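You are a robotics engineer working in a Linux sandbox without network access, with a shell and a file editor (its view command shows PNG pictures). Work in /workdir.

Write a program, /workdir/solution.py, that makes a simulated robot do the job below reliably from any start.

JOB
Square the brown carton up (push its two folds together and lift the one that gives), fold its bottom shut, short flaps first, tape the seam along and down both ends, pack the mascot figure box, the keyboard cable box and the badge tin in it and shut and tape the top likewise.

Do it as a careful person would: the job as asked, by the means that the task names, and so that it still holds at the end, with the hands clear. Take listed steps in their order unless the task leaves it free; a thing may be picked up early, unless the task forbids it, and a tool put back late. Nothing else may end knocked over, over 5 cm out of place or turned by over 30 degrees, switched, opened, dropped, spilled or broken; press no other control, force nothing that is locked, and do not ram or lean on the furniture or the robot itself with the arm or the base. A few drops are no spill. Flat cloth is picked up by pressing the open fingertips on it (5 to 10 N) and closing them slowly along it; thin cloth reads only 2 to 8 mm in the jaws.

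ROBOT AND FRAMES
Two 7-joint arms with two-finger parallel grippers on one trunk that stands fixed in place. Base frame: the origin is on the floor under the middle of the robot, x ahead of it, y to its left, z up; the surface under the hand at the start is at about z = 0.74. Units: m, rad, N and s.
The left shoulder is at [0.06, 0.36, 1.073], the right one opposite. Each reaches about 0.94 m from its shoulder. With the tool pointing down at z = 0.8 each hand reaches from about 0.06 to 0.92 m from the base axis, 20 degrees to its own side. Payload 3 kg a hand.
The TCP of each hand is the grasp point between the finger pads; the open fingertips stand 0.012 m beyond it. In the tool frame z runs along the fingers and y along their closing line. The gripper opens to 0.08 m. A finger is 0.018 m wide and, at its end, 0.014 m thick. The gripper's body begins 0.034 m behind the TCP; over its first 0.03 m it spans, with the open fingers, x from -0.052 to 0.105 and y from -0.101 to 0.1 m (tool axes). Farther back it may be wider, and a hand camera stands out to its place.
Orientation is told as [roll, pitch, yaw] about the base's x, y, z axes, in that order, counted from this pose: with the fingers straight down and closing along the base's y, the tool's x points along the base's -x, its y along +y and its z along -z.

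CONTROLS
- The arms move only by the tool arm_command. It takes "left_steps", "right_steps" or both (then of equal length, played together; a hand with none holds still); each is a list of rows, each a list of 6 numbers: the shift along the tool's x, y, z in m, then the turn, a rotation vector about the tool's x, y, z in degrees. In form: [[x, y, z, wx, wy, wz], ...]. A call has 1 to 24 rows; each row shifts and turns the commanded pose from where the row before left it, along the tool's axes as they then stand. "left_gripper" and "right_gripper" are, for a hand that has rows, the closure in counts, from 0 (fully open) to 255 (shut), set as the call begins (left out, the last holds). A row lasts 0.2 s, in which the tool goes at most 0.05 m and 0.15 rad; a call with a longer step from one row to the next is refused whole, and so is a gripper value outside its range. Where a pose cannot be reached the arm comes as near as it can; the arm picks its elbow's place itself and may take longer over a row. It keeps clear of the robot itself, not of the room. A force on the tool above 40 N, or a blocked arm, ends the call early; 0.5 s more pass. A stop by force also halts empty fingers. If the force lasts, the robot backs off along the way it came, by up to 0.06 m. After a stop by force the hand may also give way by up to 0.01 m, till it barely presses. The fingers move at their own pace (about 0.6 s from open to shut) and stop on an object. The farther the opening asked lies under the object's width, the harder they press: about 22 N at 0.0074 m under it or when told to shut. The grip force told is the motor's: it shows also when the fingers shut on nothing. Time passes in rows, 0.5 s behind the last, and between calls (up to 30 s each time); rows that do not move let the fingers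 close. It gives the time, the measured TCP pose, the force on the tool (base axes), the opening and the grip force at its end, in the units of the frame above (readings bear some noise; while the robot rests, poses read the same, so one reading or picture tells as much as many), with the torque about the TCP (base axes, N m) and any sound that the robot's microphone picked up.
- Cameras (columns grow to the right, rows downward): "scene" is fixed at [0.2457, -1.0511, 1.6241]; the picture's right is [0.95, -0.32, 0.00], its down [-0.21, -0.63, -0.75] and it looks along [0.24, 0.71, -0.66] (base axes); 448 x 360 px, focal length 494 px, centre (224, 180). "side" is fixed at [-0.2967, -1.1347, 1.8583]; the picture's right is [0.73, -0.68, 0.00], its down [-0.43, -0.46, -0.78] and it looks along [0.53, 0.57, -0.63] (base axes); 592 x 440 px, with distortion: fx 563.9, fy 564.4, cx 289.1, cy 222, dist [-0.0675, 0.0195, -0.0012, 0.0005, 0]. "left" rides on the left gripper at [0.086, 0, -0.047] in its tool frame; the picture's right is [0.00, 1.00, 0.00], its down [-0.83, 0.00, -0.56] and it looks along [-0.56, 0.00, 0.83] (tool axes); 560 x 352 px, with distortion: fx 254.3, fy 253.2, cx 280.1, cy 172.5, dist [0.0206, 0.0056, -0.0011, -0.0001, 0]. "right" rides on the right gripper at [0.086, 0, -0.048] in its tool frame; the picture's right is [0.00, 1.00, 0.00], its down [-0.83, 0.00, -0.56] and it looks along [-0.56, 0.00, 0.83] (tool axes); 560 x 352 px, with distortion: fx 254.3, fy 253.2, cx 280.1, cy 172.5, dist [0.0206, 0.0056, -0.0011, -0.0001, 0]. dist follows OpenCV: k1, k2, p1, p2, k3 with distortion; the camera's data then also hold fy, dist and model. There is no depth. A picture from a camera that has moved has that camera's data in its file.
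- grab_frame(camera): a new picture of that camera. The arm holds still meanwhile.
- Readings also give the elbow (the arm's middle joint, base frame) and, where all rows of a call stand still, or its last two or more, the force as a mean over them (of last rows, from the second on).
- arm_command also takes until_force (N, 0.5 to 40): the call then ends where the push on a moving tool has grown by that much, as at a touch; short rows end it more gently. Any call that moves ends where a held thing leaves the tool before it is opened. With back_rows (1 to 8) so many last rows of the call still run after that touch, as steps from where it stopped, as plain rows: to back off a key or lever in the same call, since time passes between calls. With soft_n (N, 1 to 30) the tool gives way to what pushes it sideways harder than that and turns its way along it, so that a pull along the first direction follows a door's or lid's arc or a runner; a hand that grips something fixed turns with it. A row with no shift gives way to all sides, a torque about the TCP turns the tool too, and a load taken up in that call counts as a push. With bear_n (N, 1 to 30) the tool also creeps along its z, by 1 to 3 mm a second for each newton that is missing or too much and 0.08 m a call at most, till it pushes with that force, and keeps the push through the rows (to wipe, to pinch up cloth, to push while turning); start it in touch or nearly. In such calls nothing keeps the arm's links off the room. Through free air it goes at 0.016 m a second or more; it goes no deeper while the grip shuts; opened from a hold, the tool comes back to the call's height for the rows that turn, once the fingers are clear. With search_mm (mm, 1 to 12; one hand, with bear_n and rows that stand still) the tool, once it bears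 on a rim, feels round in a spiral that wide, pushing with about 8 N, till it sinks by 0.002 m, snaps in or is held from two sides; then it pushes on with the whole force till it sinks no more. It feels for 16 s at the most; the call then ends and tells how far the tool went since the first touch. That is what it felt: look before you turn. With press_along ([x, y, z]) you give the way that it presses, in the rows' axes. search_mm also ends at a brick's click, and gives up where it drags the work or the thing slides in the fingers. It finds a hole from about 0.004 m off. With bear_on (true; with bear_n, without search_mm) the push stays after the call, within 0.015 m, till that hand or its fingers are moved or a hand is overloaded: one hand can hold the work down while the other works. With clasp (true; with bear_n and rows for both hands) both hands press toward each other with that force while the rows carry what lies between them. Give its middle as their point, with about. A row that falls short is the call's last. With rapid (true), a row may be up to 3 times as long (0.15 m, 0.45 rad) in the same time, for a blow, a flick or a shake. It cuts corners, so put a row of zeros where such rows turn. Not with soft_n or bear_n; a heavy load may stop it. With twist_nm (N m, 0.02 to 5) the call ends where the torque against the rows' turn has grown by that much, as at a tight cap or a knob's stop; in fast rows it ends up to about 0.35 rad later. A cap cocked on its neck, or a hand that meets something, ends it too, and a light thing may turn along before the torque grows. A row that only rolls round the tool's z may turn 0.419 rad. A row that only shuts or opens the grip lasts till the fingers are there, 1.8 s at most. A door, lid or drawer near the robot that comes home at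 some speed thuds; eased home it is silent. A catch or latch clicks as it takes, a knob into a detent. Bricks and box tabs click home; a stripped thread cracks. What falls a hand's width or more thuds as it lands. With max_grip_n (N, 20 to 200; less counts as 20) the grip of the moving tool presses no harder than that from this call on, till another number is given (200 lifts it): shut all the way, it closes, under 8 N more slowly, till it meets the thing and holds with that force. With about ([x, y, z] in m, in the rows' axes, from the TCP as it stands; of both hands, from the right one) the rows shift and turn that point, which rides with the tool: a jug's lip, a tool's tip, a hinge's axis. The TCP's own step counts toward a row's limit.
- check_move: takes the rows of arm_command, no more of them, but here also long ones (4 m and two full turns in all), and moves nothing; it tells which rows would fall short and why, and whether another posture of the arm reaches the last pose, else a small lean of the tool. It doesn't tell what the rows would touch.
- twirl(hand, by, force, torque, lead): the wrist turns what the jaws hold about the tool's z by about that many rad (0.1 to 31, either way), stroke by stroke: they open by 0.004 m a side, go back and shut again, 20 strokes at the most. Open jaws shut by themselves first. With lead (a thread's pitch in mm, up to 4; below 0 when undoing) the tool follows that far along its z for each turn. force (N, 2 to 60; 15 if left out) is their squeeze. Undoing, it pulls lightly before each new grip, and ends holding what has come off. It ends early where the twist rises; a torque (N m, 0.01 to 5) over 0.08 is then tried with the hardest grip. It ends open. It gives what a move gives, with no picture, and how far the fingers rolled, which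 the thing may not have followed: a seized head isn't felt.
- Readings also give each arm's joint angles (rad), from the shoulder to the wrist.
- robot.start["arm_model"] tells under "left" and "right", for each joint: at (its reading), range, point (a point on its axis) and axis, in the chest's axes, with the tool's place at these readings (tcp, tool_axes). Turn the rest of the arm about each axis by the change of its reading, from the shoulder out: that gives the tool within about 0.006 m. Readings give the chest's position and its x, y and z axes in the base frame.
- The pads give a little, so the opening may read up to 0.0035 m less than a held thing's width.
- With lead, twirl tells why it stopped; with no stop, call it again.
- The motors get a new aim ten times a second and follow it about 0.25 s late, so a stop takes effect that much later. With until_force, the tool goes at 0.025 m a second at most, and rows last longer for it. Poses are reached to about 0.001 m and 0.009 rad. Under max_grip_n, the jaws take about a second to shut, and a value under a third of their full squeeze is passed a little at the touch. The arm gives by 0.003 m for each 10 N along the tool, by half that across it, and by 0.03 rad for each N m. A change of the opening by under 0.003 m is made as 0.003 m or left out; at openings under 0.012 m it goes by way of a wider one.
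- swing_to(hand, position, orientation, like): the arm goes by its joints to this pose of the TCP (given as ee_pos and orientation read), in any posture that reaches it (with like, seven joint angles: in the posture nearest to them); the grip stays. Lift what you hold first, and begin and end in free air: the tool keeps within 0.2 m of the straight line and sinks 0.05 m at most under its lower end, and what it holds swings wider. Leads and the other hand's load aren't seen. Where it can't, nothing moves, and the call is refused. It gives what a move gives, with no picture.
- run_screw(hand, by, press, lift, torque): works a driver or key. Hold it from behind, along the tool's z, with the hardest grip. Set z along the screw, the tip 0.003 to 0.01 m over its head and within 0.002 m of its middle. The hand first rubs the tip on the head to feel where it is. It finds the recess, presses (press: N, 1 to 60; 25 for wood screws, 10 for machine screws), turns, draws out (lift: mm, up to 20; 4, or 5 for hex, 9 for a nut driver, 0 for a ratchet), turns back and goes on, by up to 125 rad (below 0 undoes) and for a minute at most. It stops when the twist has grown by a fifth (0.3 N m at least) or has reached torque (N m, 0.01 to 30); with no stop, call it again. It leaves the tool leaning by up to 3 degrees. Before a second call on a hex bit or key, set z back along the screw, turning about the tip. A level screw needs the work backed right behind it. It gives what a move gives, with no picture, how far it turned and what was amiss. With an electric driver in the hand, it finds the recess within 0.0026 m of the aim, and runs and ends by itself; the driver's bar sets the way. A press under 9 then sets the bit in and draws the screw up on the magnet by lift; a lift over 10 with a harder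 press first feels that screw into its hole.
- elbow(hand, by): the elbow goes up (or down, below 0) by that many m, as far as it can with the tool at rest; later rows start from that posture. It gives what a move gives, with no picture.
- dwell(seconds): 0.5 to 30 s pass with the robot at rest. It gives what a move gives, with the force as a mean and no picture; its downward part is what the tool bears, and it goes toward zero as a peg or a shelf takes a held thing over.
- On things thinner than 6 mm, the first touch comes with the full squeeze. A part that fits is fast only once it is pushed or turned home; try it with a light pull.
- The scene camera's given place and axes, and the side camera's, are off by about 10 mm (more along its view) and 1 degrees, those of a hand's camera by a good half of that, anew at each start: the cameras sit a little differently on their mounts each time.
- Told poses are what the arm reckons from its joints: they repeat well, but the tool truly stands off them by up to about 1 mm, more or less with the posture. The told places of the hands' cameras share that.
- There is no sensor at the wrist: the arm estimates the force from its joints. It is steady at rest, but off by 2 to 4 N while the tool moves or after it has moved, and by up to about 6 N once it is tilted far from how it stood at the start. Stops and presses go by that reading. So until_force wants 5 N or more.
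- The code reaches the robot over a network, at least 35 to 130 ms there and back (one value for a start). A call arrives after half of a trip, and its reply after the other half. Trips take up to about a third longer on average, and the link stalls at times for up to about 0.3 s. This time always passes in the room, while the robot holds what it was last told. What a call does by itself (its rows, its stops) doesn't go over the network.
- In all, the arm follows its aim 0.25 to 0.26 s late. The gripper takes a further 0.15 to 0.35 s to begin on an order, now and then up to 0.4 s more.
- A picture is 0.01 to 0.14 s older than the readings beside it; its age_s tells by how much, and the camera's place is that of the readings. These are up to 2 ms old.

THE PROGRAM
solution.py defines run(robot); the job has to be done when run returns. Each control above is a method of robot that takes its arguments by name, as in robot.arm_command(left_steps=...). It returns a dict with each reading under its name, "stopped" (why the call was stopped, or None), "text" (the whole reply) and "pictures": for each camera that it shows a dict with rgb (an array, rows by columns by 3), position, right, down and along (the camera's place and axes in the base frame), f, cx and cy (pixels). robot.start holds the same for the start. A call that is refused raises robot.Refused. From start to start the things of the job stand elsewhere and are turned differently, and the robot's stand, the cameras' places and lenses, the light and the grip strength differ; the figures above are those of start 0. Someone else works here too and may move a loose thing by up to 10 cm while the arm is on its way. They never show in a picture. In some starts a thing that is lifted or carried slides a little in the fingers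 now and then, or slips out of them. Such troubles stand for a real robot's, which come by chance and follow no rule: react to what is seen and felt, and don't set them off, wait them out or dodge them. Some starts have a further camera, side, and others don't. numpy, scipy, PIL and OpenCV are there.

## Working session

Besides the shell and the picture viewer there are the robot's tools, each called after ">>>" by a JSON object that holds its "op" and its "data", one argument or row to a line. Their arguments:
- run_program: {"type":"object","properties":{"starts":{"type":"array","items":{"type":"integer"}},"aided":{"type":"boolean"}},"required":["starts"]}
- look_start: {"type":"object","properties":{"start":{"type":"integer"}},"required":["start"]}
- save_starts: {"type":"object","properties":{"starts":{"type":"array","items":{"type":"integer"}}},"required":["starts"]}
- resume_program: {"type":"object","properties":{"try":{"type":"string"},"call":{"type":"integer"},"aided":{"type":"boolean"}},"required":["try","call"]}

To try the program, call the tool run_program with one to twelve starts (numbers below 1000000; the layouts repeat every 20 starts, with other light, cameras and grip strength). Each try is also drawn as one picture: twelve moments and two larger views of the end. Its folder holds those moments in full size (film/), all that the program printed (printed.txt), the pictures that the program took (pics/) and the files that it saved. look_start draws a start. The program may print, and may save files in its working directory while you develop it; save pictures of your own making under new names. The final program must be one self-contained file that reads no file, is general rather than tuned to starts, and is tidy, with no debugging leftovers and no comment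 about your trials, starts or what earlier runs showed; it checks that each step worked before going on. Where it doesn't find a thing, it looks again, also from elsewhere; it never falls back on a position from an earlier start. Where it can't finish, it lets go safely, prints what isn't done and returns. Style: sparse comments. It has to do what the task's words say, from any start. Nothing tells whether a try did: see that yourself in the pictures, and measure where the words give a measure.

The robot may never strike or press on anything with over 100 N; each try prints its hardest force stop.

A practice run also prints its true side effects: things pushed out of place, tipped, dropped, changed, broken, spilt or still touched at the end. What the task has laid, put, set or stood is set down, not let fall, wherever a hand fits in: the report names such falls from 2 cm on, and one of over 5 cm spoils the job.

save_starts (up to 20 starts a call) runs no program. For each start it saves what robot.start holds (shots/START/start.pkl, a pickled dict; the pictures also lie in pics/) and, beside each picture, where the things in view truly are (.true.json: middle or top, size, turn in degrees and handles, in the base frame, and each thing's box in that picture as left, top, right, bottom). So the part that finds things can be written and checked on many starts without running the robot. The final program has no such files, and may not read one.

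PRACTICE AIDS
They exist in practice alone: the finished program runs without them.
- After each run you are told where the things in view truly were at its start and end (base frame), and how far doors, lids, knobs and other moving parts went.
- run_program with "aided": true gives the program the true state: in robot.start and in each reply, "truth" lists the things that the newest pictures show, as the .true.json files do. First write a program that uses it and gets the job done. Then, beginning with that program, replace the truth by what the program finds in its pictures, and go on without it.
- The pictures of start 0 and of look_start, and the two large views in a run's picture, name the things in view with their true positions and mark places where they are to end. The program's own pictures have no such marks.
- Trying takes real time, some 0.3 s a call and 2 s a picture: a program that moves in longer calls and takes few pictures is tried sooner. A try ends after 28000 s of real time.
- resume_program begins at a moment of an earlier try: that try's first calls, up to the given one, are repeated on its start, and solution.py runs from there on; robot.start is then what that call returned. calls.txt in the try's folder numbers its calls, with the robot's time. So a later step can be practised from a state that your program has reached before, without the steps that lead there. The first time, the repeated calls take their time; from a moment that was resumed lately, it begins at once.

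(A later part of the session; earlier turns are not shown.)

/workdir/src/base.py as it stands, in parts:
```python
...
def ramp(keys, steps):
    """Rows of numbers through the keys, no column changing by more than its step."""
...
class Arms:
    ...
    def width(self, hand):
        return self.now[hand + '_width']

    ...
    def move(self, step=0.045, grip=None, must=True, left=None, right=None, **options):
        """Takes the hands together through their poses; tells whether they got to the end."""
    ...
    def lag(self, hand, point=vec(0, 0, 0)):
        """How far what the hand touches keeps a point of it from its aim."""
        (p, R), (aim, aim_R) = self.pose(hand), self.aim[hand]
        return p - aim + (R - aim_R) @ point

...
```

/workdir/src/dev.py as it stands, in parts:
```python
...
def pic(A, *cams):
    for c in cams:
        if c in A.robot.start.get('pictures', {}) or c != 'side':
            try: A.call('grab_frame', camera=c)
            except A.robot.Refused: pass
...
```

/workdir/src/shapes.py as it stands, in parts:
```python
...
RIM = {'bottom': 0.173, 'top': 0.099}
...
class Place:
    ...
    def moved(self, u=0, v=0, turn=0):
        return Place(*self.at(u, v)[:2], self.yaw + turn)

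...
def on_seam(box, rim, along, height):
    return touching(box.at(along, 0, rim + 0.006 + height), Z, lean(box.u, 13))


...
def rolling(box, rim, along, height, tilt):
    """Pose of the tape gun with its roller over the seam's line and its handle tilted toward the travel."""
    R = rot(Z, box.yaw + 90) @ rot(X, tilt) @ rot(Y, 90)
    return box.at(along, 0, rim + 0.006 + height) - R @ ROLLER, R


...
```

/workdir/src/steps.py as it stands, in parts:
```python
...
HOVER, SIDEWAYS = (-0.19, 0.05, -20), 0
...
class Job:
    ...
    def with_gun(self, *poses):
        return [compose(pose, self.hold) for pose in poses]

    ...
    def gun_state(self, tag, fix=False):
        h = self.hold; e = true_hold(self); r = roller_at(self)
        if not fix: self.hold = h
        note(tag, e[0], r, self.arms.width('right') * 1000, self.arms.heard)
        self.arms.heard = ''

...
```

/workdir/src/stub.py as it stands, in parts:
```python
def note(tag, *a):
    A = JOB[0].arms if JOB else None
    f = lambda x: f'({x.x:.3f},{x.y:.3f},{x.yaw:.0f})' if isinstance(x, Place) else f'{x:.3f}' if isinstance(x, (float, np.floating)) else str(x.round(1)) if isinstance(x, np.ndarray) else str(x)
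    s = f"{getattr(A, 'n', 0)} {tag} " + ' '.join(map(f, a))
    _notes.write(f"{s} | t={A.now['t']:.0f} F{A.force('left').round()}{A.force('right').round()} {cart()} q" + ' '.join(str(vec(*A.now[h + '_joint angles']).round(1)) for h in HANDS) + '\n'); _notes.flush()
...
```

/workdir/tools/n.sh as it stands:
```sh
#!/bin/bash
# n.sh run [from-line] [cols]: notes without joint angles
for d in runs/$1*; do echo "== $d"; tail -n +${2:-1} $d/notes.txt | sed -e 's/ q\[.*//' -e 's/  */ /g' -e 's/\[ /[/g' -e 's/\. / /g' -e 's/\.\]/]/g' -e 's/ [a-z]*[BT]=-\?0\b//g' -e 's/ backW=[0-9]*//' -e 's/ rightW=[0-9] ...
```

```bash
cd /workdir && cut -c1-150 runs/071_start0/notes.txt | head -170
```

```text
16 home (0.462,-0.229,91) 0.012 | t=12 F[-0. -0. -2.][-2. -0.  1.] C[0.515, -0.175, 0.742] -90.0 0 backB=0 backT=0 backW=178 frontB=0 frontT=0 leftB=0
19 flat (0.515,-0.250,-90) -0.002 (0.605,-0.235,-105) 0.012 | t=16 F[-0.  1.  0.][-1. -1.  0.] C[0.515, -0.175, 0.742] -90.0 0 backB=0 backT=0 backW=1
19 slide (0.606,-0.264,-105) | t=16 F[-0.  1.  0.][-1. -1.  0.] C[0.515, -0.175, 0.742] -90.0 0 backB=0 backT=0 backW=178 frontB=0 frontT=0 leftB=0 le
27 flat (0.605,-0.264,-105) -0.009 (0.611,-0.241,-105) 0.012 | t=29 F[-0.  0. -1.][1. 1. 0.] C[0.624, -0.191, 0.742] -105.0 0 backB=0 backT=0 backW=17
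27 slide (0.611,-0.241,-105) | t=29 F[-0.  0. -1.][1. 1. 0.] C[0.624, -0.191, 0.742] -105.0 0 backB=0 backT=0 backW=178 frontB=0 frontT=0 leftB=0 left
35 flat (0.610,-0.241,-105) 0.012 (0.611,-0.241,-105) 0.012 | t=40 F[-1. -1.  0.][-0. -0.  2.] C[0.63, -0.168, 0.742] -105.0 0 backB=0 backT=0 backW=1
35 stand (0.556,-0.229,-90) 0.029 | t=40 F[-1. -1.  0.][-0. -0.  2.] C[0.63, -0.168, 0.742] -105.0 0 backB=0 backT=0 backW=178 frontB=0 frontT=0 leftB
37 beside [ 0.7 -0.7  0.1] [-0.  -0.7  0.8] | t=45 F[-0. -1.  1.][1. 0. 2.] C[0.63, -0.168, 0.742] -105.0 0 backB=0 backT=0 backW=178 frontB=0 frontT=
39 pressed [ 7.  11.7 -0.4] [ -3.3 -11.9   0.6] | t=48 F[ 6. 23.  3.][ -8. -23.   6.] C[0.631, -0.169, 0.742] -105.0 0 backB=0 backT=0 backW=178 front
40 lifted [ 2.2  1.1 -0.5] [-1.  -1.9  0.1] | t=51 F[2. 2. 0.][-2. -4.  1.] C[0.63, -0.168, 0.743] -105.0 1 backB=0 backT=0 backW=143 frontB=0 frontT=
42 diamond [2.1 1.9 1. ] [-0.5 -2.3  2.7] | t=58 F[4. 5. 3.][-4. -4.  6.] C[0.623, -0.196, 0.817] -105.0 46 backB=0 backT=0 backW=45 frontB=0 frontT=0
43 stood [ 0.9  1.4 -0.4] [ 0.1 -2.3  0.7] | t=64 F[1. 6. 1.][ 0. -4.  3.] C[0.478, -0.225, 0.867] -138.0 90 backB=0 backT=0 backW=45 frontB=0 frontT=
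50 box (0.554,-0.231,51) | t=75 F[-0.  1.  0.][ 0.  1. -0.] C[0.488, -0.191, 0.866] -129.0 90 backB=0 backT=0 backW=82 frontB=0 frontT=0 leftB=0 leftT
55 pinch 0.003 | t=84 F[ 1.  0. -0.][-2. -0.  1.] C[0.488, -0.19, 0.866] -129.0 90 backB=0 backT=0 backW=83 frontB=-0 frontT=0 leftB=0 leftT=0 leftW=9
65 box (0.462,-0.244,91) | t=96 F[-2. -0. -1.][-1.  0. -0.] C[0.385, -0.241, 0.866] -89.0 90 backB=0 backT=0 backW=94 frontB=0 frontT=0 leftB=0 leftT=
70 pinch 0.003 | t=104 F[-1. -0.  1.][-2. -0.  1.] C[0.385, -0.241, 0.866] -89.0 90 backB=0 backT=1 backW=94 frontB=0 frontT=0 leftB=0 leftT=0 leftW=8
80 box (0.462,-0.230,91) | t=114 F[-1. -0. -0.][-1.  0.  1.] C[0.385, -0.226, 0.866] -89.0 90 backB=0 backT=1 backW=94 frontB=-0 frontT=0 leftB=0 left
86 shorts [-0.1 -1.5  4.8] [0.7 0.5 2.9] | t=125 F[-1. -0.  8.][-0. -0. 10.] C[0.385, -0.233, 0.866] -88.0 90 backB=0 backT=2 backW=91 frontB=-0 front
94 box (0.461,-0.231,92) | t=134 F[-0. -1.  1.][-0.  0.  2.] C[0.384, -0.233, 0.866] -88.0 90 backB=0 backT=1 backW=91 frontB=-0 frontT=1 leftB=62 lef
100 far pinched 0.003 [-0.   0.1  1.5] | t=146 F[4. 2. 1.][-2.  1.  5.] C[0.383, -0.231, 0.866] -88.0 90 backB=0 backT=1 backW=91 frontB=-0 frontT=1 l
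101 far 36  | t=149 F[2. 1. 4.][-1.  1.  4.] C[0.383, -0.231, 0.866] -88.0 90 backB=34 backT=1 backW=91 frontB=-0 frontT=1 leftB=95 leftT=0 leftW=89 r
106 near pinched 0.003 | t=158 F[2. 1. 4.][-1.  2.  1.] C[0.384, -0.231, 0.866] -88.0 90 backB=65 backT=1 backW=92 frontB=-0 frontT=1 leftB=87 leftT=0
107 both 66  | t=162 F[0. 2. 3.][-0.  0.  4.] C[0.384, -0.232, 0.866] -88.0 90 backB=65 backT=1 backW=91 frontB=65 frontT=1 leftB=89 leftT=0 leftW=89 
115 creased [-2.2 -0.   4.2] [ 2.1 -0.1  4.1] | t=181 F[-5.  3.  8.][ 3.  1. 11.] C[0.384, -0.233, 0.866] -88.0 90 backB=90 backT=1 backW=90 frontB=90
116 taping (0.510,-0.236,123) 0.034 | t=183 F[ 1. -2. -0.][-0.  1.  2.] C[0.384, -0.233, 0.866] -87.0 90 backB=44 backT=1 backW=90 frontB=44 frontT=1 
123 turned [-1.1  0.8 -0.1] [ 0.9 -1.2  0.7] | t=195 F[-1.  3. -1.][ 0. -3.  2.] C[0.439, -0.283, 0.866] -57.0 90 backB=42 backT=1 backW=90 frontB=43 
131 box (0.503,-0.241,123) | t=205 F[-2. -1.  2.][-0.  0.  0.] C[0.439, -0.283, 0.866] -57.0 90 backB=42 backT=1 backW=90 frontB=42 frontT=1 leftB=86 
134 over  | t=212 F[-0. -1.  2.][-2. -1.  1.] C[0.439, -0.283, 0.866] -57.0 90 backB=42 backT=1 backW=90 frontB=42 frontT=1 leftB=86 leftT=0 leftW=90 
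140 lifted [-3.8  1.2] [-352.3   14.4   97.7] 21.800  | t=218 F[-1. -0.  0.][-2.  0. -4.] C[0.439, -0.283, 0.866] -57.0 90 backB=42 backT=1 backW=90 f
143 hung [-3.4  2.3] [-195.6    9.6  226.5] 21.800  | t=224 F[1. 0. 0.][-2.  1. -4.] C[0.439, -0.283, 0.866] -57.0 90 backB=42 backT=1 backW=90 frontB
148 held [ 0.8 -0.8  7.7] | t=231 F[-1.  3. 13.][-1.  1. -4.] C[0.439, -0.282, 0.866] -57.0 90 backB=90 backT=1 backW=90 frontB=90 frontT=1 leftB=90 l
150 (-0.137, -0.05, -48) [-3.9  2.6] [-137.8    0.8  127.7] 21.800  | t=233 F[-2.  2. 13.][-4.  2. -4.] C[0.439, -0.282, 0.866] -57.0 90 backB=90 back
152 (-0.114, -0.05, -48) [-3.6  4.5] [-123.7   -0.7  121.4] 22.600 rip | t=235 F[-2.  2. 14.][ 3. -8. -4.] C[0.439, -0.282, 0.866] -57.0 90 backB=90 b
154 (-0.114, -0.006, -48) [-3.5  5.4] [-123.7   -0.2  162.6] 23.000 rip | t=237 F[-2.  2. 14.][ 1. -4. -5.] C[0.439, -0.282, 0.866] -57.0 90 backB=90 
157 (-0.106, 0.009, -22) [-4.   1.4] [-103.     1.1  190. ] 21.800  | t=244 F[-1.  1. 13.][-2.  1. -5.] C[0.439, -0.282, 0.866] -57.0 90 backB=90 back
159 (-0.05, 0.008, -18) [-3.7  2.8] [-50.8   0.9 186.9] 21.800  | t=248 F[-2.  1. 13.][-2.  0. -3.] C[0.439, -0.282, 0.866] -57.0 90 backB=90 backT=1 
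160 hop [ 0.4 -0.   5.2] | t=250 F[-1.  3. 10.][-3.  0. -2.] C[0.439, -0.282, 0.866] -57.0 90 backB=90 backT=1 backW=90 frontB=90 frontT=1 leftB=90 le
162 (0.035, 0.008, -18) [-3.8  1.3] [ 38.5   2.  190. ] 21.800 snap, riprip | t=252 F[-1.  3. 10.][-1.  1. -2.] C[0.439, -0.282, 0.866] -57.0 90 backB
164 (0.035, 0.008, -30) [-4.8  1.1] [ 38.5   3.3 191. ] 21.800  | t=254 F[-2.  4. 11.][-2.  2. -3.] C[0.439, -0.282, 0.866] -57.0 90 backB=90 backT=1 
166 (0.035, 0.008, -36) [-4.3  1.5] [ 36.3   3.1 189.8] 21.800  | t=255 F[-2.  4. 11.][-2.  0. -4.] C[0.439, -0.282, 0.866] -57.0 90 backB=90 backT=1 
168 (0.035, 0.008, -42) [-3.8  2.5] [ 34.5   0.4 193.7] 21.800  | t=256 F[-1.  3. 10.][-3.  1. 12.] C[0.439, -0.282, 0.866] -57.0 90 backB=90 backT=1 
170 (0.033, 0.02, -42) [-4.   1.1] [ 34.8   2.1 203.2] 21.800  | t=258 F[-2.  4. 10.][-3.  1. -5.] C[0.439, -0.282, 0.866] -57.0 90 backB=90 backT=1 b
172 (-0.19, 0.05, -20) [-4.5  1.4] [-186.3    3.1  231.6] 21.800 snap | t=261 F[-1.  4. 10.][-4.  1. -4.] C[0.439, -0.282, 0.866] -57.0 90 backB=90 ba
177 back [-3.3  0.2] [-360.1   20.9   90.3] 21.800  | t=269 F[-0.  2.  2.][-3.  1. -4.] C[0.439, -0.282, 0.866] -57.0 90 backB=90 backT=1 backW=90 fro
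179 laid [-35.7 -21.5  36.9] | t=272 F[0. 1. 2.][-3.  0. -2.] C[0.439, -0.282, 0.866] -57.0 90 backB=90 backT=1 backW=90 frontB=90 frontT=1 leftB=90 l
189 turned [2.6 2.1 0.8] [-1.4 -1.1 -0.5] | t=295 F[2. 4. 1.][-4. -4.  3.] C[0.459, -0.172, 0.867] -147.0 90 backB=90 backT=0 backW=90 frontB=90 front
195 turned [2.8 2.8 0.8] [-1.4 -0.8 -0.3] | t=309 F[3. 2. 0.][-6. -3.  2.] C[0.568, -0.197, 0.866] 123.0 90 backB=90 backT=-1 backW=90 frontB=90 front
204 box (0.503,-0.240,123) | t=318 F[-1. -0.  1.][-0.  1.  1.] C[0.567, -0.198, 0.866] 123.0 90 backB=90 backT=-0 backW=90 frontB=90 frontT=0 leftB=90
207 over  | t=325 F[-1.  0.  1.][-2.  2.  0.] C[0.567, -0.198, 0.866] 123.0 90 backB=90 backT=-0 backW=90 frontB=90 frontT=0 leftB=90 leftT=0 leftW=90
213 lifted [-3.8  0.2] [-357.9   18.2   97.7] 21.800  | t=332 F[-0. -0.  0.][-1. -0. -4.] C[0.567, -0.198, 0.866] 123.0 90 backB=90 backT=-0 backW=90 
216 hung [-3.6  2.2] [-195.4   10.5  225.5] 21.800  | t=338 F[-1. -1.  0.][-3.  0. -5.] C[0.567, -0.198, 0.866] 123.0 90 backB=90 backT=-0 backW=90 fr
221 held [ 0.9 -0.6  8. ] | t=345 F[-1.  4. 14.][-1.  2. -4.] C[0.567, -0.198, 0.866] 123.0 90 backB=90 backT=-0 backW=90 frontB=90 frontT=0 leftB=90 
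223 (-0.137, -0.05, -48) [-4.   1.9] [-136.4    1.1  129.7] 21.800  | t=347 F[-3.  5. 14.][-2.  2. -4.] C[0.567, -0.198, 0.866] 123.0 90 backB=90 back
225 (-0.114, -0.05, -48) [-3.6  4. ] [-123.4   -0.7  121.8] 22.600 rip | t=349 F[-3.  5. 14.][ 2. -6. -4.] C[0.567, -0.198, 0.866] 123.0 90 backB=90 b
227 (-0.114, -0.006, -48) [-3.7  5. ] [-123.7   -0.5  162.3] 23.000 rip | t=351 F[-3.  5. 14.][ 0. -4. -6.] C[0.567, -0.198, 0.866] 123.0 90 backB=90 
230 (-0.106, 0.009, -22) [-4.4  2.1] [-105.4    1.4  188.4] 21.800 rip | t=358 F[-2.  4. 14.][-0.  0. -5.] C[0.567, -0.198, 0.866] 123.0 90 backB=90 b
232 (-0.05, 0.008, -18) [-4.7  1.6] [-47.4   3.6 189.2] 21.800 rip, rip | t=361 F[-3.  4. 14.][-2. -1.  1.] C[0.567, -0.198, 0.866] 123.0 90 backB=90 
233 hop [ 0.6 -0.4  4.7] | t=364 F[-2.  1. 10.][-1. -1.  1.] C[0.567, -0.198, 0.866] 123.0 90 backB=90 backT=-0 backW=90 frontB=90 frontT=0 leftB=90 l
235 (0.035, 0.008, -18) [-3.5  1.2] [ 38.4   0.3 189.5] 21.800 rip, rip | t=366 F[-2.  1. 10.][-1. -1. -0.] C[0.567, -0.198, 0.866] 123.0 90 backB=90 
237 (0.035, 0.008, -30) [-3.7  0.9] [ 37.4   0.3 189.6] 21.800  | t=368 F[-2.  2. 11.][-2.  2. -1.] C[0.567, -0.198, 0.866] 123.0 90 backB=90 backT=-0
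239 (0.035, 0.008, -36) [-4.3  1.5] [ 35.9   3.3 187.9] 21.800  | t=369 F[-2.  2. 11.][-2.  0. -1.] C[0.567, -0.198, 0.866] 123.0 90 backB=90 backT=-0
241 (0.035, 0.008, -42) [-3.8  1.6] [ 35.4   0.8 195.8] 21.800  | t=370 F[-1.  1. 10.][-2.  2. 17.] C[0.567, -0.199, 0.866] 123.0 90 backB=90 backT=-0
243 (0.033, 0.02, -42) [-4.9  0.9] [ 33.6   4.2 199.8] 21.800  | t=371 F[-2.  1. 10.][-2.  2. -5.] C[0.567, -0.199, 0.866] 123.0 90 backB=90 backT=-0 
245 (-0.19, 0.05, -20) [-4.5  1.4] [-187.     4.   230.8] 21.800 snap | t=374 F[-2.  2. 11.][-2.  3. -4.] C[0.567, -0.199, 0.866] 123.0 90 backB=90 ba
250 back [-3.2  0. ] [-363.7   24.    87.1] 21.800  | t=382 F[-0.  0.  0.][ 0.  0. -4.] C[0.567, -0.199, 0.866] 123.0 90 backB=90 backT=-0 backW=90 fr
252 laid [-36.2 -21.1  36.6] | t=386 F[0. 1. 0.][-1.  1. -3.] C[0.567, -0.199, 0.866] 123.0 90 backB=90 backT=-0 backW=90 frontB=90 frontT=0 leftB=90 
261 box (0.503,-0.241,123) | t=398 F[-0.  0.  1.][-0.  0.  1.] C[0.567, -0.199, 0.866] 123.0 90 backB=90 backT=-0 backW=90 frontB=90 frontT=0 leftB=90
268 turned [ 0.5  1.4 -0.6] [ 0.4 -1.3  0.2] | t=409 F[-1.  2.  2.][ 0. -3. -1.] C[0.576, -0.24, 0.866] 90.0 90 backB=90 backT=-0 backW=90 frontB=90 f
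270 flip (0.460,-0.229,77) 0.016 | t=411 F[ 0.  0. -1.][ 0. -0.  2.] C[0.576, -0.24, 0.866] 90.0 90 backB=90 backT=-0 backW=90 frontB=90 frontT=0 left
270 flip (0.520,-0.311,87) 0.018 | t=411 F[ 0.  0. -1.][ 0. -0.  2.] C[0.576, -0.24, 0.866] 90.0 90 backB=90 backT=-0 backW=90 frontB=90 frontT=0 left
279 clasp [1.2 4.  0.4] [ 0.8 -4.4  0.8] | t=430 F[ 3. 10.  2.][-1. -8.  1.] C[0.578, -0.245, 0.867] 90.0 90 backB=90 backT=-0 backW=90 frontB=90 fron
280 turned [2.6 3.9 0.3] [ 0.3 -4.6  0.9] | t=435 F[2. 9. 1.][ 1. -6.  0.] C[0.472, -0.311, 0.76] 88.0 1 backB=90 backT=-0 backW=90 frontB=90 frontT=0
285 clasp [ 1.8  3.  -0.6] [ 1.7 -5.8  0.4] | t=448 F[ 1. 11.  4.][-0. -8.  1.] C[0.471, -0.314, 0.742] 89.0 0 backB=90 backT=-0 backW=90 frontB=90 fr
286 turned [ 3.7  3.7 -0.5] [ 1.1 -4.8  0.8] | t=454 F[4. 9. 2.][-3. -7.  1.] C[0.394, -0.215, 0.792] 77.0 84 backB=90 backT=-0 backW=90 frontB=90 fro
294 box (0.464,-0.232,77) | t=466 F[-1. -0.  0.][-1.  1. -0.] C[0.389, -0.215, 0.792] 77.0 90 backB=90 backT=-0 backW=90 frontB=90 frontT=0 leftB=90 l
299 pinch 0.003 | t=474 F[-1.  0.  2.][-1.  0.  1.] C[0.389, -0.214, 0.792] 77.0 90 backB=90 backT=-0 backW=90 frontB=90 frontT=0 leftB=90 leftT=0 lef
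309 box (0.463,-0.228,91) | t=485 F[-1.  0.  0.][-0.  1.  0.] C[0.386, -0.23, 0.792] 91.0 90 backB=90 backT=-0 backW=90 frontB=90 frontT=0 leftB=90 le
317 picked mascot figure box 0.051 | t=500 F[-1.  1. -3.][-1. -0.  3.] C[0.386, -0.23, 0.792] 91.0 90 backB=90 backT=-0 backW=90 frontB=90 frontT=0 le
322 placed mascot figure box [-38.5 -13.2  95.5] | t=513 F[-0.  1. -1.][1. 2. 2.] C[0.386, -0.23, 0.793] 91.0 90 backB=90 backT=-0 backW=90 frontB=90 
326 lies [-23.3  18.1  27. ] 1.000 6 | t=518 F[-2. -0. -0.][0. 1. 1.] C[0.385, -0.23, 0.792] 91.0 90 backB=90 backT=-0 backW=90 frontB=90 frontT=0 lef
335 picked keyboard cable box 0.049 | t=535 F[-1. -1. -0.][-0.  2.  1.] C[0.385, -0.23, 0.792] 91.0 90 backB=90 backT=-0 backW=90 frontB=90 frontT=0 l
340 placed keyboard cable box [-37.7  15.9  93.5] | t=549 F[-1.  1.  3.][-2.  1.  1.] C[0.385, -0.238, 0.792] 91.0 90 backB=90 backT=-0 backW=90 front
344 lies [33.8 23.1 23. ] 1.000 0 | t=554 F[ 0. -0. -0.][0. 1. 1.] C[0.385, -0.238, 0.792] 91.0 90 backB=90 backT=-0 backW=90 frontB=90 frontT=0 leftB
353 picked badge tin 0.053 | t=567 F[-3. -0. -2.][-0.  0.  2.] C[0.385, -0.238, 0.792] 91.0 90 backB=90 backT=-0 backW=90 frontB=90 frontT=0 leftB=90 
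357 placed badge tin [-40.1  -4.   87.9] | t=580 F[-1. -0.  1.][0. 1. 2.] C[0.385, -0.238, 0.792] 91.0 90 backB=90 backT=-0 backW=90 frontB=90 frontT=
361 lies [ 3.1 39.6 61. ] -138.000 7 | t=585 F[-1. -1.  0.][ 0. -0.  2.] C[0.385, -0.238, 0.792] 91.0 90 backB=90 backT=-0 backW=90 frontB=90 frontT=0
367 box (0.462,-0.236,91) | t=591 F[-1. -1. -0.][-3. -1.  2.] C[0.385, -0.238, 0.792] 91.0 90 backB=90 backT=-0 backW=90 frontB=90 frontT=0 leftB=90 l
373 shorts [ 0.4 -1.8  5.4] [0.2 0.5 3.1] | t=602 F[-1. -0. 10.][-1.  1.  9.] C[0.385, -0.244, 0.792] 91.0 90 backB=90 backT=-0 backW=90 frontB=90 fro
381 box (0.462,-0.242,91) | t=611 F[-1.  0. -0.][-0.  1. -0.] C[0.385, -0.244, 0.792] 91.0 90 backB=90 backT=-0 backW=90 frontB=90 frontT=0 leftB=90 l
387 far pinched 0.003 [ 0.6 -0.2  0.9] | t=623 F[2. 2. 0.][-2.  2.  5.] C[0.385, -0.244, 0.792] 91.0 90 backB=90 backT=-0 backW=90 frontB=90 frontT=0 
388 far 36  | t=626 F[2. 2. 3.][-1.  2.  5.] C[0.385, -0.244, 0.792] 91.0 90 backB=90 backT=34 backW=90 frontB=90 frontT=0 leftB=90 leftT=96 leftW=90 
394 near pinched 0.003 | t=636 F[4. 3. 4.][1. 1. 2.] C[0.385, -0.244, 0.792] 91.0 90 backB=90 backT=65 backW=90 frontB=90 frontT=-0 leftB=90 leftT=88 
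395 both 66  | t=639 F[1. 1. 4.][-0.  2.  7.] C[0.385, -0.244, 0.792] 92.0 90 backB=90 backT=65 backW=90 frontB=90 frontT=65 leftB=90 leftT=88 leftW=9
403 creased [-1.5  0.1  4. ] [ 1.9 -0.1  4. ] | t=660 F[-2.  3.  8.][ 1.  4. 10.] C[0.385, -0.244, 0.792] 91.0 90 backB=90 backT=90 backW=90 frontB=90
404 taping (0.510,-0.236,123) 0.031 | t=662 F[0. 1. 1.][-2. -0.  1.] C[0.385, -0.244, 0.792] 91.0 90 backB=90 backT=44 backW=90 frontB=90 frontT=44 le
411 turned [ 0.2  1.3 -0.7] [ 1.2 -1.7  0.4] | t=674 F[-1.  5. -1.][ 2. -3.  2.] C[0.441, -0.282, 0.792] 123.0 90 backB=90 backT=43 backW=90 frontB=90
419 box (0.505,-0.240,123) | t=684 F[-0. -1. -0.][-0.  0.  2.] C[0.441, -0.282, 0.792] 123.0 90 backB=90 backT=43 backW=90 frontB=90 frontT=43 leftB=9
422 over  | t=691 F[-1.  0. -0.][-2.  2.  2.] C[0.441, -0.282, 0.792] 123.0 90 backB=90 backT=43 backW=90 frontB=90 frontT=43 leftB=90 leftT=86 leftW=
428 lifted [ 0.8 -0. ] [-358.1   20.    85.5] 21.800  | t=697 F[ 0.  1. -0.][-2. -0. -4.] C[0.441, -0.282, 0.792] 123.0 90 backB=90 backT=43 backW=90 
431 hung [-0.1  2.7] [-196.7   -0.8  151. ] 21.800  | t=703 F[-1.  0. -0.][-2. -2. -4.] C[0.441, -0.282, 0.792] 123.0 90 backB=90 backT=43 backW=90 fr
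436 held [ 0.4 -0.6  7.5] | t=711 F[-5.  4. 15.][-1.  0. -5.] C[0.441, -0.282, 0.792] 123.0 90 backB=90 backT=90 backW=90 frontB=90 frontT=90 leftB=90
438 (-0.137, -0.05, -48) [-0.1  2.3] [-135.9    0.8   56.2] 21.800  | t=713 F[-5.  4. 15.][-1.  1. -4.] C[0.441, -0.282, 0.792] 123.0 90 backB=90 back
440 (-0.114, -0.05, -48) [0.6 4.6] [-124.2   -1.4   47.3] 22.600 rip, snap, rip | t=715 F[-4.  4. 15.][ 3. -6. -3.] C[0.441, -0.282, 0.792] 123.0 90 b
442 (-0.114, -0.006, -48) [0.5 5.9] [-124.    -0.8   87.7] 23.400 snap, rip | t=717 F[-5.  4. 15.][-0. -4. -6.] C[0.441, -0.282, 0.792] 123.0 90 backB
445 (-0.106, 0.009, -22) [-1.   2.3] [-103.6    3.9  115.2] 21.800 rip | t=724 F[-4.  3. 14.][-2. -0. -4.] C[0.441, -0.282, 0.792] 123.0 90 backB=90 b
447 (-0.05, 0.008, -18) [0.  2.1] [-47.    0.3 114.4] 21.800  | t=727 F[-4.  3. 14.][-2.  1. -4.] C[0.441, -0.282, 0.792] 123.0 90 backB=90 backT=90 b
448 hop [ 0.5 -0.8  5. ] | t=730 F[-0.  2.  8.][-1.  1. -4.] C[0.441, -0.282, 0.792] 123.0 90 backB=90 backT=90 backW=90 frontB=90 frontT=90 leftB=90 
450 (0.035, 0.008, -18) [-0.3  2.4] [ 36.5   1.  113.8] 21.800 snap, rip | t=732 F[-1.  2.  8.][-2.  1. -2.] C[0.441, -0.282, 0.792] 123.0 90 backB=90
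452 (0.035, 0.008, -30) [-0.   1.9] [ 36.6  -0.9 113.9] 21.800  | t=734 F[-1.  2.  9.][-2.  2. -2.] C[0.441, -0.282, 0.792] 123.0 90 backB=90 backT=90
454 (0.035, 0.008, -36) [-0.1  1.7] [ 37.1   1.4 113.8] 21.800  | t=735 F[-1.  3.  9.][-0.  2. -4.] C[0.441, -0.282, 0.792] 123.0 90 backB=90 backT=90
456 (0.035, 0.008, -42) [-0.6  0.8] [ 38.5   2.1 125.9] 21.800  | t=736 F[0. 2. 8.][-2.  1. 16.] C[0.441, -0.282, 0.792] 123.0 90 backB=90 backT=90 ba
458 (0.033, 0.02, -42) [-0.1  2.8] [ 33.7   0.4 123.6] 21.800  | t=738 F[-1.  2.  8.][-1.  1. -6.] C[0.441, -0.282, 0.792] 123.0 90 backB=90 backT=90 
460 (-0.19, 0.05, -20) [-0.7  2.4] [-188.2    1.3  155.3] 21.800 snap | t=741 F[-1.  2.  9.][-1.  1. -4.] C[0.441, -0.282, 0.792] 123.0 90 backB=90 ba
465 back [ 0.1 -0.5] [-365.9   25.6   87.7] 21.800  | t=749 F[ 0. -0.  0.][-0.  0. -4.] C[0.441, -0.282, 0.792] 123.0 90 backB=90 backT=90 backW=90 fr
467 laid [-35.4 -21.   36.1] | t=752 F[ 0. -1.  1.][-3.  1. -0.] C[0.441, -0.282, 0.792] 123.0 90 backB=90 backT=90 backW=90 frontB=90 frontT=90 leftB
477 turned [2.6 2.6 0.6] [-2.   0.3 -0.2] | t=774 F[ 2.  3. -0.][-4. -3.  3.] C[0.455, -0.162, 0.792] 33.0 90 backB=90 backT=90 backW=90 frontB=90 fro
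483 turned [3.2 2.1 0.8] [-1.6 -0.8  0.1] | t=788 F[4. 4. 1.][-4. -3.  1.] C[0.565, -0.188, 0.792] -57.0 90 backB=90 backT=90 backW=90 frontB=90 front
492 box (0.500,-0.230,123) | t=798 F[-1.  0.  0.][-1.  1.  1.] C[0.564, -0.188, 0.792] -57.0 90 backB=90 backT=90 backW=90 frontB=90 frontT=90 leftB=9
495 over  | t=806 F[-1. -1.  0.][-2.  0.  2.] C[0.564, -0.188, 0.792] -57.0 90 backB=90 backT=90 backW=90 frontB=90 frontT=90 leftB=90 leftT=90 leftW=
501 lifted [-1.3  1. ] [-366.8   16.6   91.9] 21.800  | t=812 F[-1.  0.  2.][-2. -0. -5.] C[0.564, -0.188, 0.792] -57.0 90 backB=90 backT=90 backW=90 
504 hung [-2.2  1.8] [-194.9    6.4  151.8] 21.800  | t=818 F[ 1. -1.  0.][-2.  0. -3.] C[0.564, -0.188, 0.792] -57.0 90 backB=90 backT=90 backW=90 fr
509 held [ 0.2 -0.9  7.9] | t=826 F[-4.  4. 17.][-3.  1. -5.] C[0.564, -0.189, 0.792] -57.0 90 backB=90 backT=90 backW=90 frontB=90 frontT=90 leftB=90
511 (-0.137, -0.05, -48) [-2.4  2.1] [-136.8    1.4   54.4] 21.800  | t=828 F[-4.  4. 17.][-4.  0. -2.] C[0.565, -0.189, 0.792] -57.0 90 backB=90 back
513 (-0.114, -0.05, -48) [-2.4  4.5] [-124.9    2.1   45.6] 22.600 rip, snap, rip | t=830 F[-4.  3. 16.][ 3. -6. -3.] C[0.565, -0.189, 0.792] -57.0 90
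515 (-0.114, -0.006, -48) [-2.6  5.2] [-123.9    1.8   88.2] 23.000 snap, rip | t=832 F[-4.  4. 16.][ 1. -3. -5.] C[0.565, -0.189, 0.792] -57.0 90 bac
518 (-0.106, 0.009, -22) [-3.1  2.3] [-106.     3.6  114. ] 21.800 rip | t=839 F[-3.  3. 16.][-1. -1. -4.] C[0.565, -0.189, 0.792] -57.0 90 backB=90 b
520 (-0.05, 0.008, -18) [-3.2  1.7] [-47.    2.9 114.8] 21.800 rip, rip | t=842 F[-3.  3. 16.][-1.  0.  2.] C[0.565, -0.189, 0.792] -57.0 90 backB=90 
521 hop [-0.  -0.1  4.7] | t=844 F[-2.  3. 12.][-1.  1.  2.] C[0.565, -0.189, 0.792] -57.0 90 backB=90 backT=90 backW=90 frontB=90 frontT=90 leftB=90 
523 (0.035, 0.008, -18) [-2.9  1.9] [ 37.    2.5 114.4] 21.800 rip, rip | t=846 F[-3.  4. 12.][-1.  0.  0.] C[0.565, -0.189, 0.792] -57.0 90 backB=90 
525 (0.035, 0.008, -30) [-1.8  1.4] [ 37.3  -1.3 114.5] 21.800  | t=848 F[-2.  3. 11.][-2.  2. -0.] C[0.565, -0.189, 0.792] -57.0 90 backB=90 backT=90
527 (0.035, 0.008, -36) [-1.7  1.4] [ 36.1  -0.5 114.4] 21.800  | t=850 F[-3.  4. 12.][-2.  2.  1.] C[0.565, -0.189, 0.792] -57.0 90 backB=90 backT=90
529 (0.035, 0.008, -42) [-2.8  1.7] [ 35.7   1.3 120.6] 21.800  | t=851 F[-2.  3. 12.][-1.  3. 20.] C[0.565, -0.189, 0.792] -57.0 90 backB=90 backT=90
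531 (0.033, 0.02, -42) [-2.9  1.8] [ 33.    2.9 122.6] 21.800  | t=852 F[-2.  3. 12.][-2.  1. -4.] C[0.565, -0.189, 0.792] -57.0 90 backB=90 backT=90 
533 (-0.19, 0.05, -20) [-2.7  1.3] [-186.7    2.5  156.7] 21.800 snap | t=855 F[-2.  3. 12.][-1.  2. -4.] C[0.565, -0.189, 0.792] -57.0 90 backB=90 ba
538 back [-2.5 -0.3] [-373.6   23.6   90.2] 21.800  | t=863 F[-0.  0.  0.][-2. -0. -3.] C[0.565, -0.189, 0.792] -57.0 90 backB=90 backT=90 backW=90 fr
540 laid [-35.8 -21.   36.8] | t=866 F[0. 0. 0.][-1. -0. -1.] C[0.565, -0.189, 0.792] -57.0 90 backB=90 backT=90 backW=90 frontB=90 frontT=90 leftB=90
549 box (0.501,-0.231,123) | t=879 F[-1.  0.  0.][-1. -0.  1.] C[0.565, -0.189, 0.792] -57.0 90 backB=90 backT=90 backW=90 frontB=90 frontT=90 leftB=9
```

```bash
cd /workdir && cat exp/h4.py | head -60; tools/n.sh 069 1 130 | tail -30; grep -h -i snap runs/0[3-6]*/printed.txt runs/0[3-6]*/notes.txt | cut -c1-140 | head -20
```

```text
FRONT = vec(-0.038, -0.016, 0.036)
def on_handle(angle): return FRONT, lean(-X, angle, -1)
GUN_LEAN = 30
def swivel(A):
    p, R = A.pose('right'); S = vec(.06, -.36, 1.073); n = unit(p - .207 * R[:, 2] - S); e = vec(*A.now['right_elbow']) - S
    up = unit(Z - n * n[2]); return np.degrees(np.arctan2(e @ np.cross(n, up), e @ up))
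def state(J, tag, fix=False):
    A = J.arms; h = J.hold; e = true_hold(J); r = roller_at(J)
    if not fix: J.hold = h
    note(tag, e[0], r, A.width('right') * 1000, f'sw{swivel(A):.0f}', A.heard); A.heard = ''
def turn(self, end, goal):
    arms, rim, start = self.arms, RIM[end], self.box
    arms.play([at_ends(start, rim, 0.05, 0.14), at_ends(start, rim, 0.025, 0.05)], grip=dict.fromkeys(HANDS, OPEN))
    arms.play([at_ends(start, rim, 0.012)], 0.015)
    arms.play([at_ends(start.toward(goal, k), rim, -0.002) for k in np.linspace(0, 1, 13)], 0.006)
    arms.play([at_ends(goal, rim, 0.012)], 0.005)
    arms.play([at_ends(goal, rim, 0.025, 0.05), at_ends(goal, rim, 0.05, 0.14)])
    self.box = goal
def fetch(J, end):
    A = J.arms
    A.move(left=viewing(J.box.at(0.2, -0.1, 0.42), J.box.at(0.05, 0, 0.12), -30), right=ABOVE_GUN)
    J.box = J.eyes.box(J.eyes.shoot('left'), J.box, (end, 'ajar')); note('box', J.box)
    J.hold = on_handle(26)
    over = J.with_gun(gun_on_nose(J.gun, 0, 0.2))[0]
    A.swing('right', ABOVE_GUN, (-2.0, 0.9, 1.9, 2.4, -0.7, 1.3, -1.2)); note('swung')
    A.move(right=over, grip={'right': counts(0.042)}); note('over')
    J.gun = J.eyes.gun(J.eyes.shoot('right'), J.gun)
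    A.move(right=J.with_gun(gun_on_nose(J.gun, 0, 0.04)))
    A.move(0.008, right=J.with_gun(gun_on_nose(J.gun)), until_force=12); A.grip(right=SHUT); note('gripped', A.width('right') * 1000)
    J.hold = on_handle(GUN_LEAN)
    A.move(0.02, right=shifted(A.aim['right'], .05 * Z)); pic(A, 'right'); state(J, 'lifted')
    A.move(right=shifted(A.aim['right'], .2 * Z)); state(J, 'high')
    hover = J.with_gun(gun_hanging(J.box.at(-.17, 0, RIM[end] + .056), J.box.yaw, -20))[0]
    A.swing('right', hover, (-1.76, 1.35, 1.71, 2.28, -1.1, .49, .16)); pic(A, 'right', 'side'); state(J, 'hover', True)
def lay(J, end):
    A = J.arms; box = J.box; rim = RIM[end]; last = [(-.17, .05, -20)]
    def roll(step, *keys, fix=False, out=False):
        ok = A.move(step, right=J.with_gun(*[gun_hanging(box.at(s, 0, rim + 0.006 + h), box.yaw, tilt) for s, h, tilt in ramp([last[0], *keys], (0.05, 0.05, 5))[1:]]), must=False)
        last[0] = keys[-1]; state(J, str(np.round(keys[-1], 4)) + str(ok), fix)
        if out and swivel(A) < 72:
            A.call('elbow', hand='right', by=-0.3 * (cos(swivel(A)) - cos(80))); note('elbow', f'sw{swivel(A):.0f}')
    J.hold_seam(end)
    roll(.03, (-.135, -.05, -48), fix=True)
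    roll(.005, (-.113, -.05, -48))
    roll(.008, (-.113, -.02, -48))
    roll(.008, (-.114, -.004, -45), (-.117, .006, -42), (-.108, .0125, -40), (-.1, .010, -38), (-.07, .009, -35), out=True)
    pic(A, 'side')
    def lid(h): return touching(box.at(0.02, -0.058, rim + 0.006 + h), Z, lean(heading(box.yaw - 85), 22))
    A.move(left=[shifted(A.aim['left'], .03 * Z), lid(.03)]); A.move(.005, left=lid(-.009)); note('hop', A.lag('left') * 1000)
    roll(.012, (-.05, .009, -15), out=True)
    roll(.012, (-.02, .009, 0), out=True)
    roll(.012, (.04, .009, 15), out=True)
    roll(.012, (.1, .009, 44), out=True)
    roll(.006, (.108, .009, 52), (.114, .003, 60), (.113, -.01, 65))
    roll(.006, (.112, -.04, 65))
    roll(.006, (.112, -.075, 65)); pic(A, 'side')
    roll(.006, (.112, -.075, 36))
    roll(.008, (.15, -.07, 36))
    roll(.03, (.15, .04, 20), (-.1, .06, 0)); pic(A, 'side', 'left')
STAGES = [('tapeB', lambda J: (J.crease('bottom'), turn(J, 'bottom', Place(.525, -.17, 115)))), ('gunB', lambda J: fetch(J, 'bottom')), ('layB', lambda J: lay(J, 'bottom'))]
== runs/069_start0
83 creased [-1.1 -1.2 4.4] [2.1 -1.4 4.6] | t=142 F[-3 4 9][4 1 9] C[0.47, -0.212, 0.866] -88.0 90 backB=90 frontB=90 frontT=1 lef
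91 box (0.533,-0.169,115) | t=159 F[-2 -1 -1][-0 1 1] C[0.463, -0.201, 0.866] -65.0 90 backB=42 frontB=42 frontT=1 leftB=86 leftW=
92 swung | t=164 F[-1 -0 1][-0 2 1] C[0.463, -0.201, 0.866] -65.0 90 backB=42 frontB=42 frontT=1 leftB=86 leftW=90 rightB=86
93 over | t=167 F[-1 -1 -1][-3 0 -1] C[0.463, -0.201, 0.866] -65.0 90 backB=42 frontB=42 frontT=1 leftB=86 leftW=90 rightB=86
97 gripped 21.800 | t=173 F[-1 0 0][-2 -1 2] C[0.463, -0.201, 0.866] -65.0 90 backB=42 frontB=42 frontT=1 leftB=86 leftW=90 rightB
100 lifted [0.7 1.3] [-403.8 24.1 64 ] 21.800 sw80 | t=174 F[-1 1 1][-0 -1 -3] C[0.463, -0.201, 0.866] -65.0 90 backB=42 frontB=42
102 high [-0.5 1.5] [-403.3 23.8 267.6] 21.800 sw74 | t=176 F[-1 1 1][-1 0 -4] C[0.463, -0.201, 0.866] -65.0 90 backB=42 frontB=42
105 hover [-0.2 2 ] [-175.8 0.7 225.3] 21.800 sw79 | t=182 F[-2 -0 -0][-4 -1 -3] C[0.463, -0.201, 0.866] -65.0 90 backB=42 frontB=
109 held [1 -1.9 7.4] | t=189 F[0 2 16][-3 1 -4] C[0.463, -0.201, 0.866] -65.0 90 backB=90 backT=1 frontB=90 frontT=1 leftB=90 lef
111 [-0.135 -0.05 -48 ]True [0.1 2.7] [-136.2 -1.2 126.5] 21.800 sw89 | t=191 F[-0 2 17][-3 2 -3] C[0.463, -0.201, 0.866] -65.0 90
113 [-0.113 -0.05 -48 ]True [0.4 5.3] [-124.1 -1.4 120.4] 23.000 sw87 rip | t=192 F[-0 3 17][1 -7 -3] C[0.463, -0.201, 0.866] -65.
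115 [-0.113 -0.02 -48 ]True [0.4 6.1] [-123.7 -0.4 146.9] 23.400 sw86 rip | t=194 F[-0 3 16][1 -4 -6] C[0.463, -0.201, 0.866] -65.
117 [-0.07 0.009 -35 ]True [-0.2 2.3] [-68.2 1.9 189.1] 21.800 sw69 rip | t=198 F[0 3 16][-3 -0 -5] C[0.463, -0.201, 0.866] -65.0 
118 elbow sw79 | t=200 F[0 2 16][-0 0 -4] C[0.463, -0.201, 0.866] -65.0 90 backB=90 backT=1 frontB=90 frontT=1 leftB=90 leftW=90 r
120 hop [1.4 -1.6 9 ] | t=205 F[-1 1 17][-2 1 -3] C[0.463, -0.201, 0.866] -65.0 90 backB=88 backT=1 frontB=88 frontT=1 leftB=90 le
122 [-0.05 0.009 -15 ]True [-0.3 1.6] [-42.9 1.6 191.8] 21.800 sw36 snap, riprip | t=207 F[-3 6 21][-4 1 -2] C[0.463, -0.201, 0.86
123 elbow sw43 | t=210 F[-1 2 16][-2 1 -1] C[0.463, -0.201, 0.866] -65.0 90 backB=88 backT=1 frontB=88 frontT=1 leftB=90 leftT=1 l
125 [-0.02 0.009 0 ]True [-1.5 1 ] [-12.2 4.7 193.2] 22.200 sw30 rip | t=212 F[-1 1 16][-2 -1 8] C[0.463, -0.201, 0.866] -65.0 90 
126 elbow sw39 | t=214 F[-1 2 16][-1 -3 6] C[0.463, -0.201, 0.866] -65.0 90 backB=88 backT=1 frontB=88 frontT=1 leftB=90 leftT=1 l
128 [0.04 0.009 15 ]False [2 7.7] [2.7 -0.8 193.2] 24.200 sw4 rip, rip | t=217 F[0 1 3][-2 -3 7] C[0.467, -0.199, 0.866] -65.0 90 
129 elbow sw4 | t=218 F[0 0 2][-2 -1 6] C[0.467, -0.199, 0.866] -65.0 90 backB=88 backT=4 frontB=88 frontT=-1 leftB=90 leftT=1 lef
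131 [0.1 0.009 44 ]False [4.7 4 ] [16.3 -9.4 192.6] 21.800 sw4 rip | t=218 F[0 0 2][-2 -2 6] C[0.467, -0.199, 0.866] -65.0 90 back
132 elbow sw4 | t=220 F[0 0 2][-2 -1 6] C[0.467, -0.199, 0.866] -65.0 90 backB=88 backT=4 frontB=88 frontT=-1 leftB=90 leftT=1 lef
134 [0.113 -0.01 65 ]False [4.7 4 ] [16.3 -9.4 192.6] 21.800 sw4 | t=220 F[0 0 2][-2 -2 6] C[0.467, -0.199, 0.866] -65.0 90 backB=
136 [0.112 -0.04 65 ]False [4.7 4 ] [16.3 -9.4 192.6] 21.800 sw4 | t=221 F[0 0 2][-2 -1 6] C[0.467, -0.199, 0.866] -65.0 90 backB=
138 [0.112 -0.075 65 ]False [4.7 4.1] [16 -9.2 192.7] 21.800 sw4 | t=222 F[0 0 2][-2 -1 6] C[0.467, -0.199, 0.866] -65.0 90 backB=
140 [0.112 -0.075 36 ]False [4.7 4.2] [15.8 -9.3 192.6] 21.800 sw4 | t=223 F[0 0 2][-2 -1 6] C[0.467, -0.199, 0.866] -65.0 90 back
142 [0.15 -0.07 36 ]False [4.7 4.2] [15.8 -9.3 192.6] 21.800 sw4 | t=224 F[0 0 2][-2 -1 6] C[0.467, -0.199, 0.866] -65.0 90 backB=
144 [-0.1 0.06 0 ]False [4.7 4.2] [15.8 -9.3 192.6] 21.800 sw4 | t=225 F[0 0 2][-2 -1 6] C[0.467, -0.199, 0.866] -65.0 90 backB=88
heard: snap
off [150.   1. -76.] dR [-0.1 -0.2  0.2] F [-7. -0. -2.] C [-15. -80. -53.] -108.0 snap
122 [ -0.05    0.009 -15.   ]True [-0.3  1.6] [-42.9   1.6 191.8] 21.800 sw36 snap, riprip | t=207 F[-3.  6. 21.][-4.  1. -2.] C[0.463, -0.2
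```

```bash
cd /workdir && cat > exp/c1.py <<'E'
def layx(self, end):
    arms, rim, box = self.arms, RIM[end], self.box
    keys = [HOVER]
    def roll(step, *more, say=True):
        arms.move(step, right=self.with_gun(*[rolling(box.moved(0, SIDEWAYS), rim, *key) for key in ramp([keys[-1], *more], (0.05, 0.05, 5))[1:]]))
        keys.extend(more); h = arms.heard; arms.heard = ''
        if say or h: note(str(np.round(more[-1], 4).tolist()), h, arms.lag('right') * 1000, arms.width('right') * 1000)
        return 'snap' in h
    def look():
        pic(arms, 'scene')
    roll(0.03, (-0.137, -0.042, -48))
    roll(0.005, (-0.114, -0.042, -48))
    roll(0.008, (-0.114, -0.006, -48))
    roll(0.004, (-0.114, 0.001, -42))
    roll(0.004, (-0.111, 0.0045, -30))
    roll(0.004, (-0.106, 0.005, -22))
    roll(0.006, (-0.09, 0.004, -18))
    roll(0.006, (-0.05, 0.004, -18)); self.gun_state('g')
    arms.move(0.012, left=[on_seam(box, rim, s, h) for s, h in ((0.05, 0.008), (0.092, 0.008), (0.092, -0.005))])
    roll(0.012, (-0.03, 0.004, -18))
    # B: lift at small tilt
    for h in np.arange(.012, .09, .006):
        if roll(0.012, (-0.03, h, -18)): break
    look()
    roll(.02, (-.04, .02, -18)); roll(.006, (-.04, .004, -18)); roll(.012, (-.005, .004, -18))
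    roll(.012, (-.005, .006, -34)); roll(.012, (-.005, .006, -38))
    for h in np.arange(.012, .09, .004):
        if roll(0.012, (-0.005, h, -38)): break
    look()
    roll(.02, (-.015, .02, -18)); roll(.006, (-.015, .004, -18)); roll(.012, (.015, .004, -18))
    roll(.012, (.015, .018, -38))
    for s in np.arange(.02, .056, .005):
        if roll(0.012, (s, .018, -38)): break
    else:
        for h in np.arange(.022, .09, .004):
            if roll(0.012, (s, h, -38 - (h - .018) * 400)): break
    look()
    roll(0.03, (0.02, 0.06, -40), HOVER)
    arms.move(left=[on_seam(box, rim, 0.092, 0.03), on_seam(box, rim, 0.14, 0.13)])
    pic(arms, 'left')
Job.lay_strip = layx
E
./mk.sh src/base.py src/shapes.py src/dev.py src/stub.py src/steps.py exp/c1.py exp/m2.py && tools/res.sh 071_start0 layB layB
```

```text
071_start0 call 143
```

>>> {"op": "resume_program", "data": {
  "try": "071_start0",
  "call": 143,
  "aided": true
}}

```text
start 0: the program ran to its end; ended at 320 s after 89 calls; force stops 0; side effects: prize tape gun is still touched; picture: runs/072_start0/film.png
truly, at the start (base frame, m): brown carton middle [0.515, -0.175, 0.742], turned -90.0 degrees; mascot figure box middle [0.445, 0.007, 0.767], turned 174.0 degrees; brown carton inside top [0.47, -0.175, 0.818], turned -90.0 degrees; keyboard cable box middle [0.461, 0.1, 0.762], turned 170.0 degrees; badge tin middle [0.477, 0.194, 0.761], turned 170.0 degrees; prize board middle [0.461, 0.1, 0.743], turned 170.0 degrees; brown carton back top flap middle [0.604, -0.325, 0.751], turned to 0.0 degrees (shut 90.0, open 0.0); brown carton back wall middle [0.515, -0.325, 0.751], turned to 178.0 degrees (shut 90.0, open 0.0); brown carton right wall middle [0.515, -0.355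, 0.744], turned to 2.0 degrees (shut 90.0, open 0.0); brown carton front top flap middle [0.604, -0.175, 0.742], turned to 0.0 degrees (shut 90.0, open 0.0); brown carton left top flap middle [0.6, -0.145, 0.748], turned to 0.0 degrees (shut 90.0, open 0.0); purple lead middle [0.655, 0.295, 0.743]; brown carton left wall middle [0.515, -0.145, 0.748], turned to 2.0 degrees (shut 90.0, open 0.0); brown carton back bottom flap middle [0.426, -0.325, 0.751], turned to 0.0 degrees (shut 90.0, open 0.0); brown carton right bottom flap middle [0.43, -0.355, 0.744], turned to -0.0 degrees (shut 90.0, open 0.0); red tape gun middle [0.535, -0.525, 0.769], turned 10.0 degrees
truly, at the end (base frame, m): brown carton middle [0.438, -0.283, 0.866], turned -57.0 degrees; mascot figure box middle [0.445, 0.007, 0.767], turned 174.0 degrees; brown carton inside top [0.502, -0.241, 0.911], turned -57.0 degrees; keyboard cable box middle [0.461, 0.1, 0.762], turned 170.0 degrees; badge tin middle [0.477, 0.194, 0.761], turned 170.0 degrees; red tape gun middle [0.656, -0.481, 1.081], turned 131.0 degrees; brown carton left bottom flap middle [0.465, -0.183, 0.913], turned to 90.0 degrees (shut 90.0, open 0.0); brown carton left wall middle [0.444, -0.151, 0.866], turned to 89.9 degrees (shut 90.0, open 0.0); brown carton back bottom flap middle [0.535, -0.22, 0.917], turned to 90.3 degrees (shut 90.0, open 0.0); brown carton front bottom flap middle [0.47, -0.262, 0.917], turned to 90.3 degrees (shut 90.0, open 0.0); brown carton back wall middle [0.567, -0.199, 0.866], turned to 90.1 degrees (shut 90.0, open 0.0); brown carton right bottom flap middle [0.54, -0.298, 0.913], turned to 90.0 degrees (shut 90.0, open 0.0); brown carton left top flap middle [0.444, -0.151, 0.782],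 turned to 0.0 degrees (shut 90.0, open 0.0); brown carton right wall middle [0.561, -0.33, 0.866], turned to 89.9 degrees (shut 90.0, open 0.0); brown carton back top flap middle [0.567, -0.199, 0.778], turned to 0.9 degrees (shut 90.0, open 0.0); brown carton front top flap middle [0.439, -0.282, 0.778], turned to 1.0 degrees (shut 90.0, open 0.0)
truly, parts that move: brown carton back top flap turns from 90 (shut) to 0 (open) degrees: 0 at the start, 0 to 1.6 on the way, 0.9 at the end; brown carton back wall turns from 90 (shut) to 0 (open) degrees: 178 at the start, 45 to 178 on the way, 90.1 at the end; brown carton right wall turns from 90 (shut) to 0 (open) degrees: 2 at the start, 2 to 135 on the way, 89.9 at the end; brown carton front top flap turns from 90 (shut) to 0 (open) degrees: 0 at the start, 0 to 1.4 on the way, 1 at the end; brown carton left top flap turns from 90 (shut) to 0 (open) degrees: 0 at the start, 0 to 0 on the way, 0 at the end; brown carton left wall turns from 90 (shut) to 0 (open) degrees: 2 at the start, 2 to 135 on the way, 89.9 at the end; brown carton back bottom flap turns from 90 (shut) to 0 (open) degrees: 0 at the start, 0 to 90.3 on the way, 90.3 at the end; brown carton right bottom flap turns from 90 (shut) to 0 (open) degrees: -0 at the start, -0 to 121.9 on the way, 90 at the end
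```

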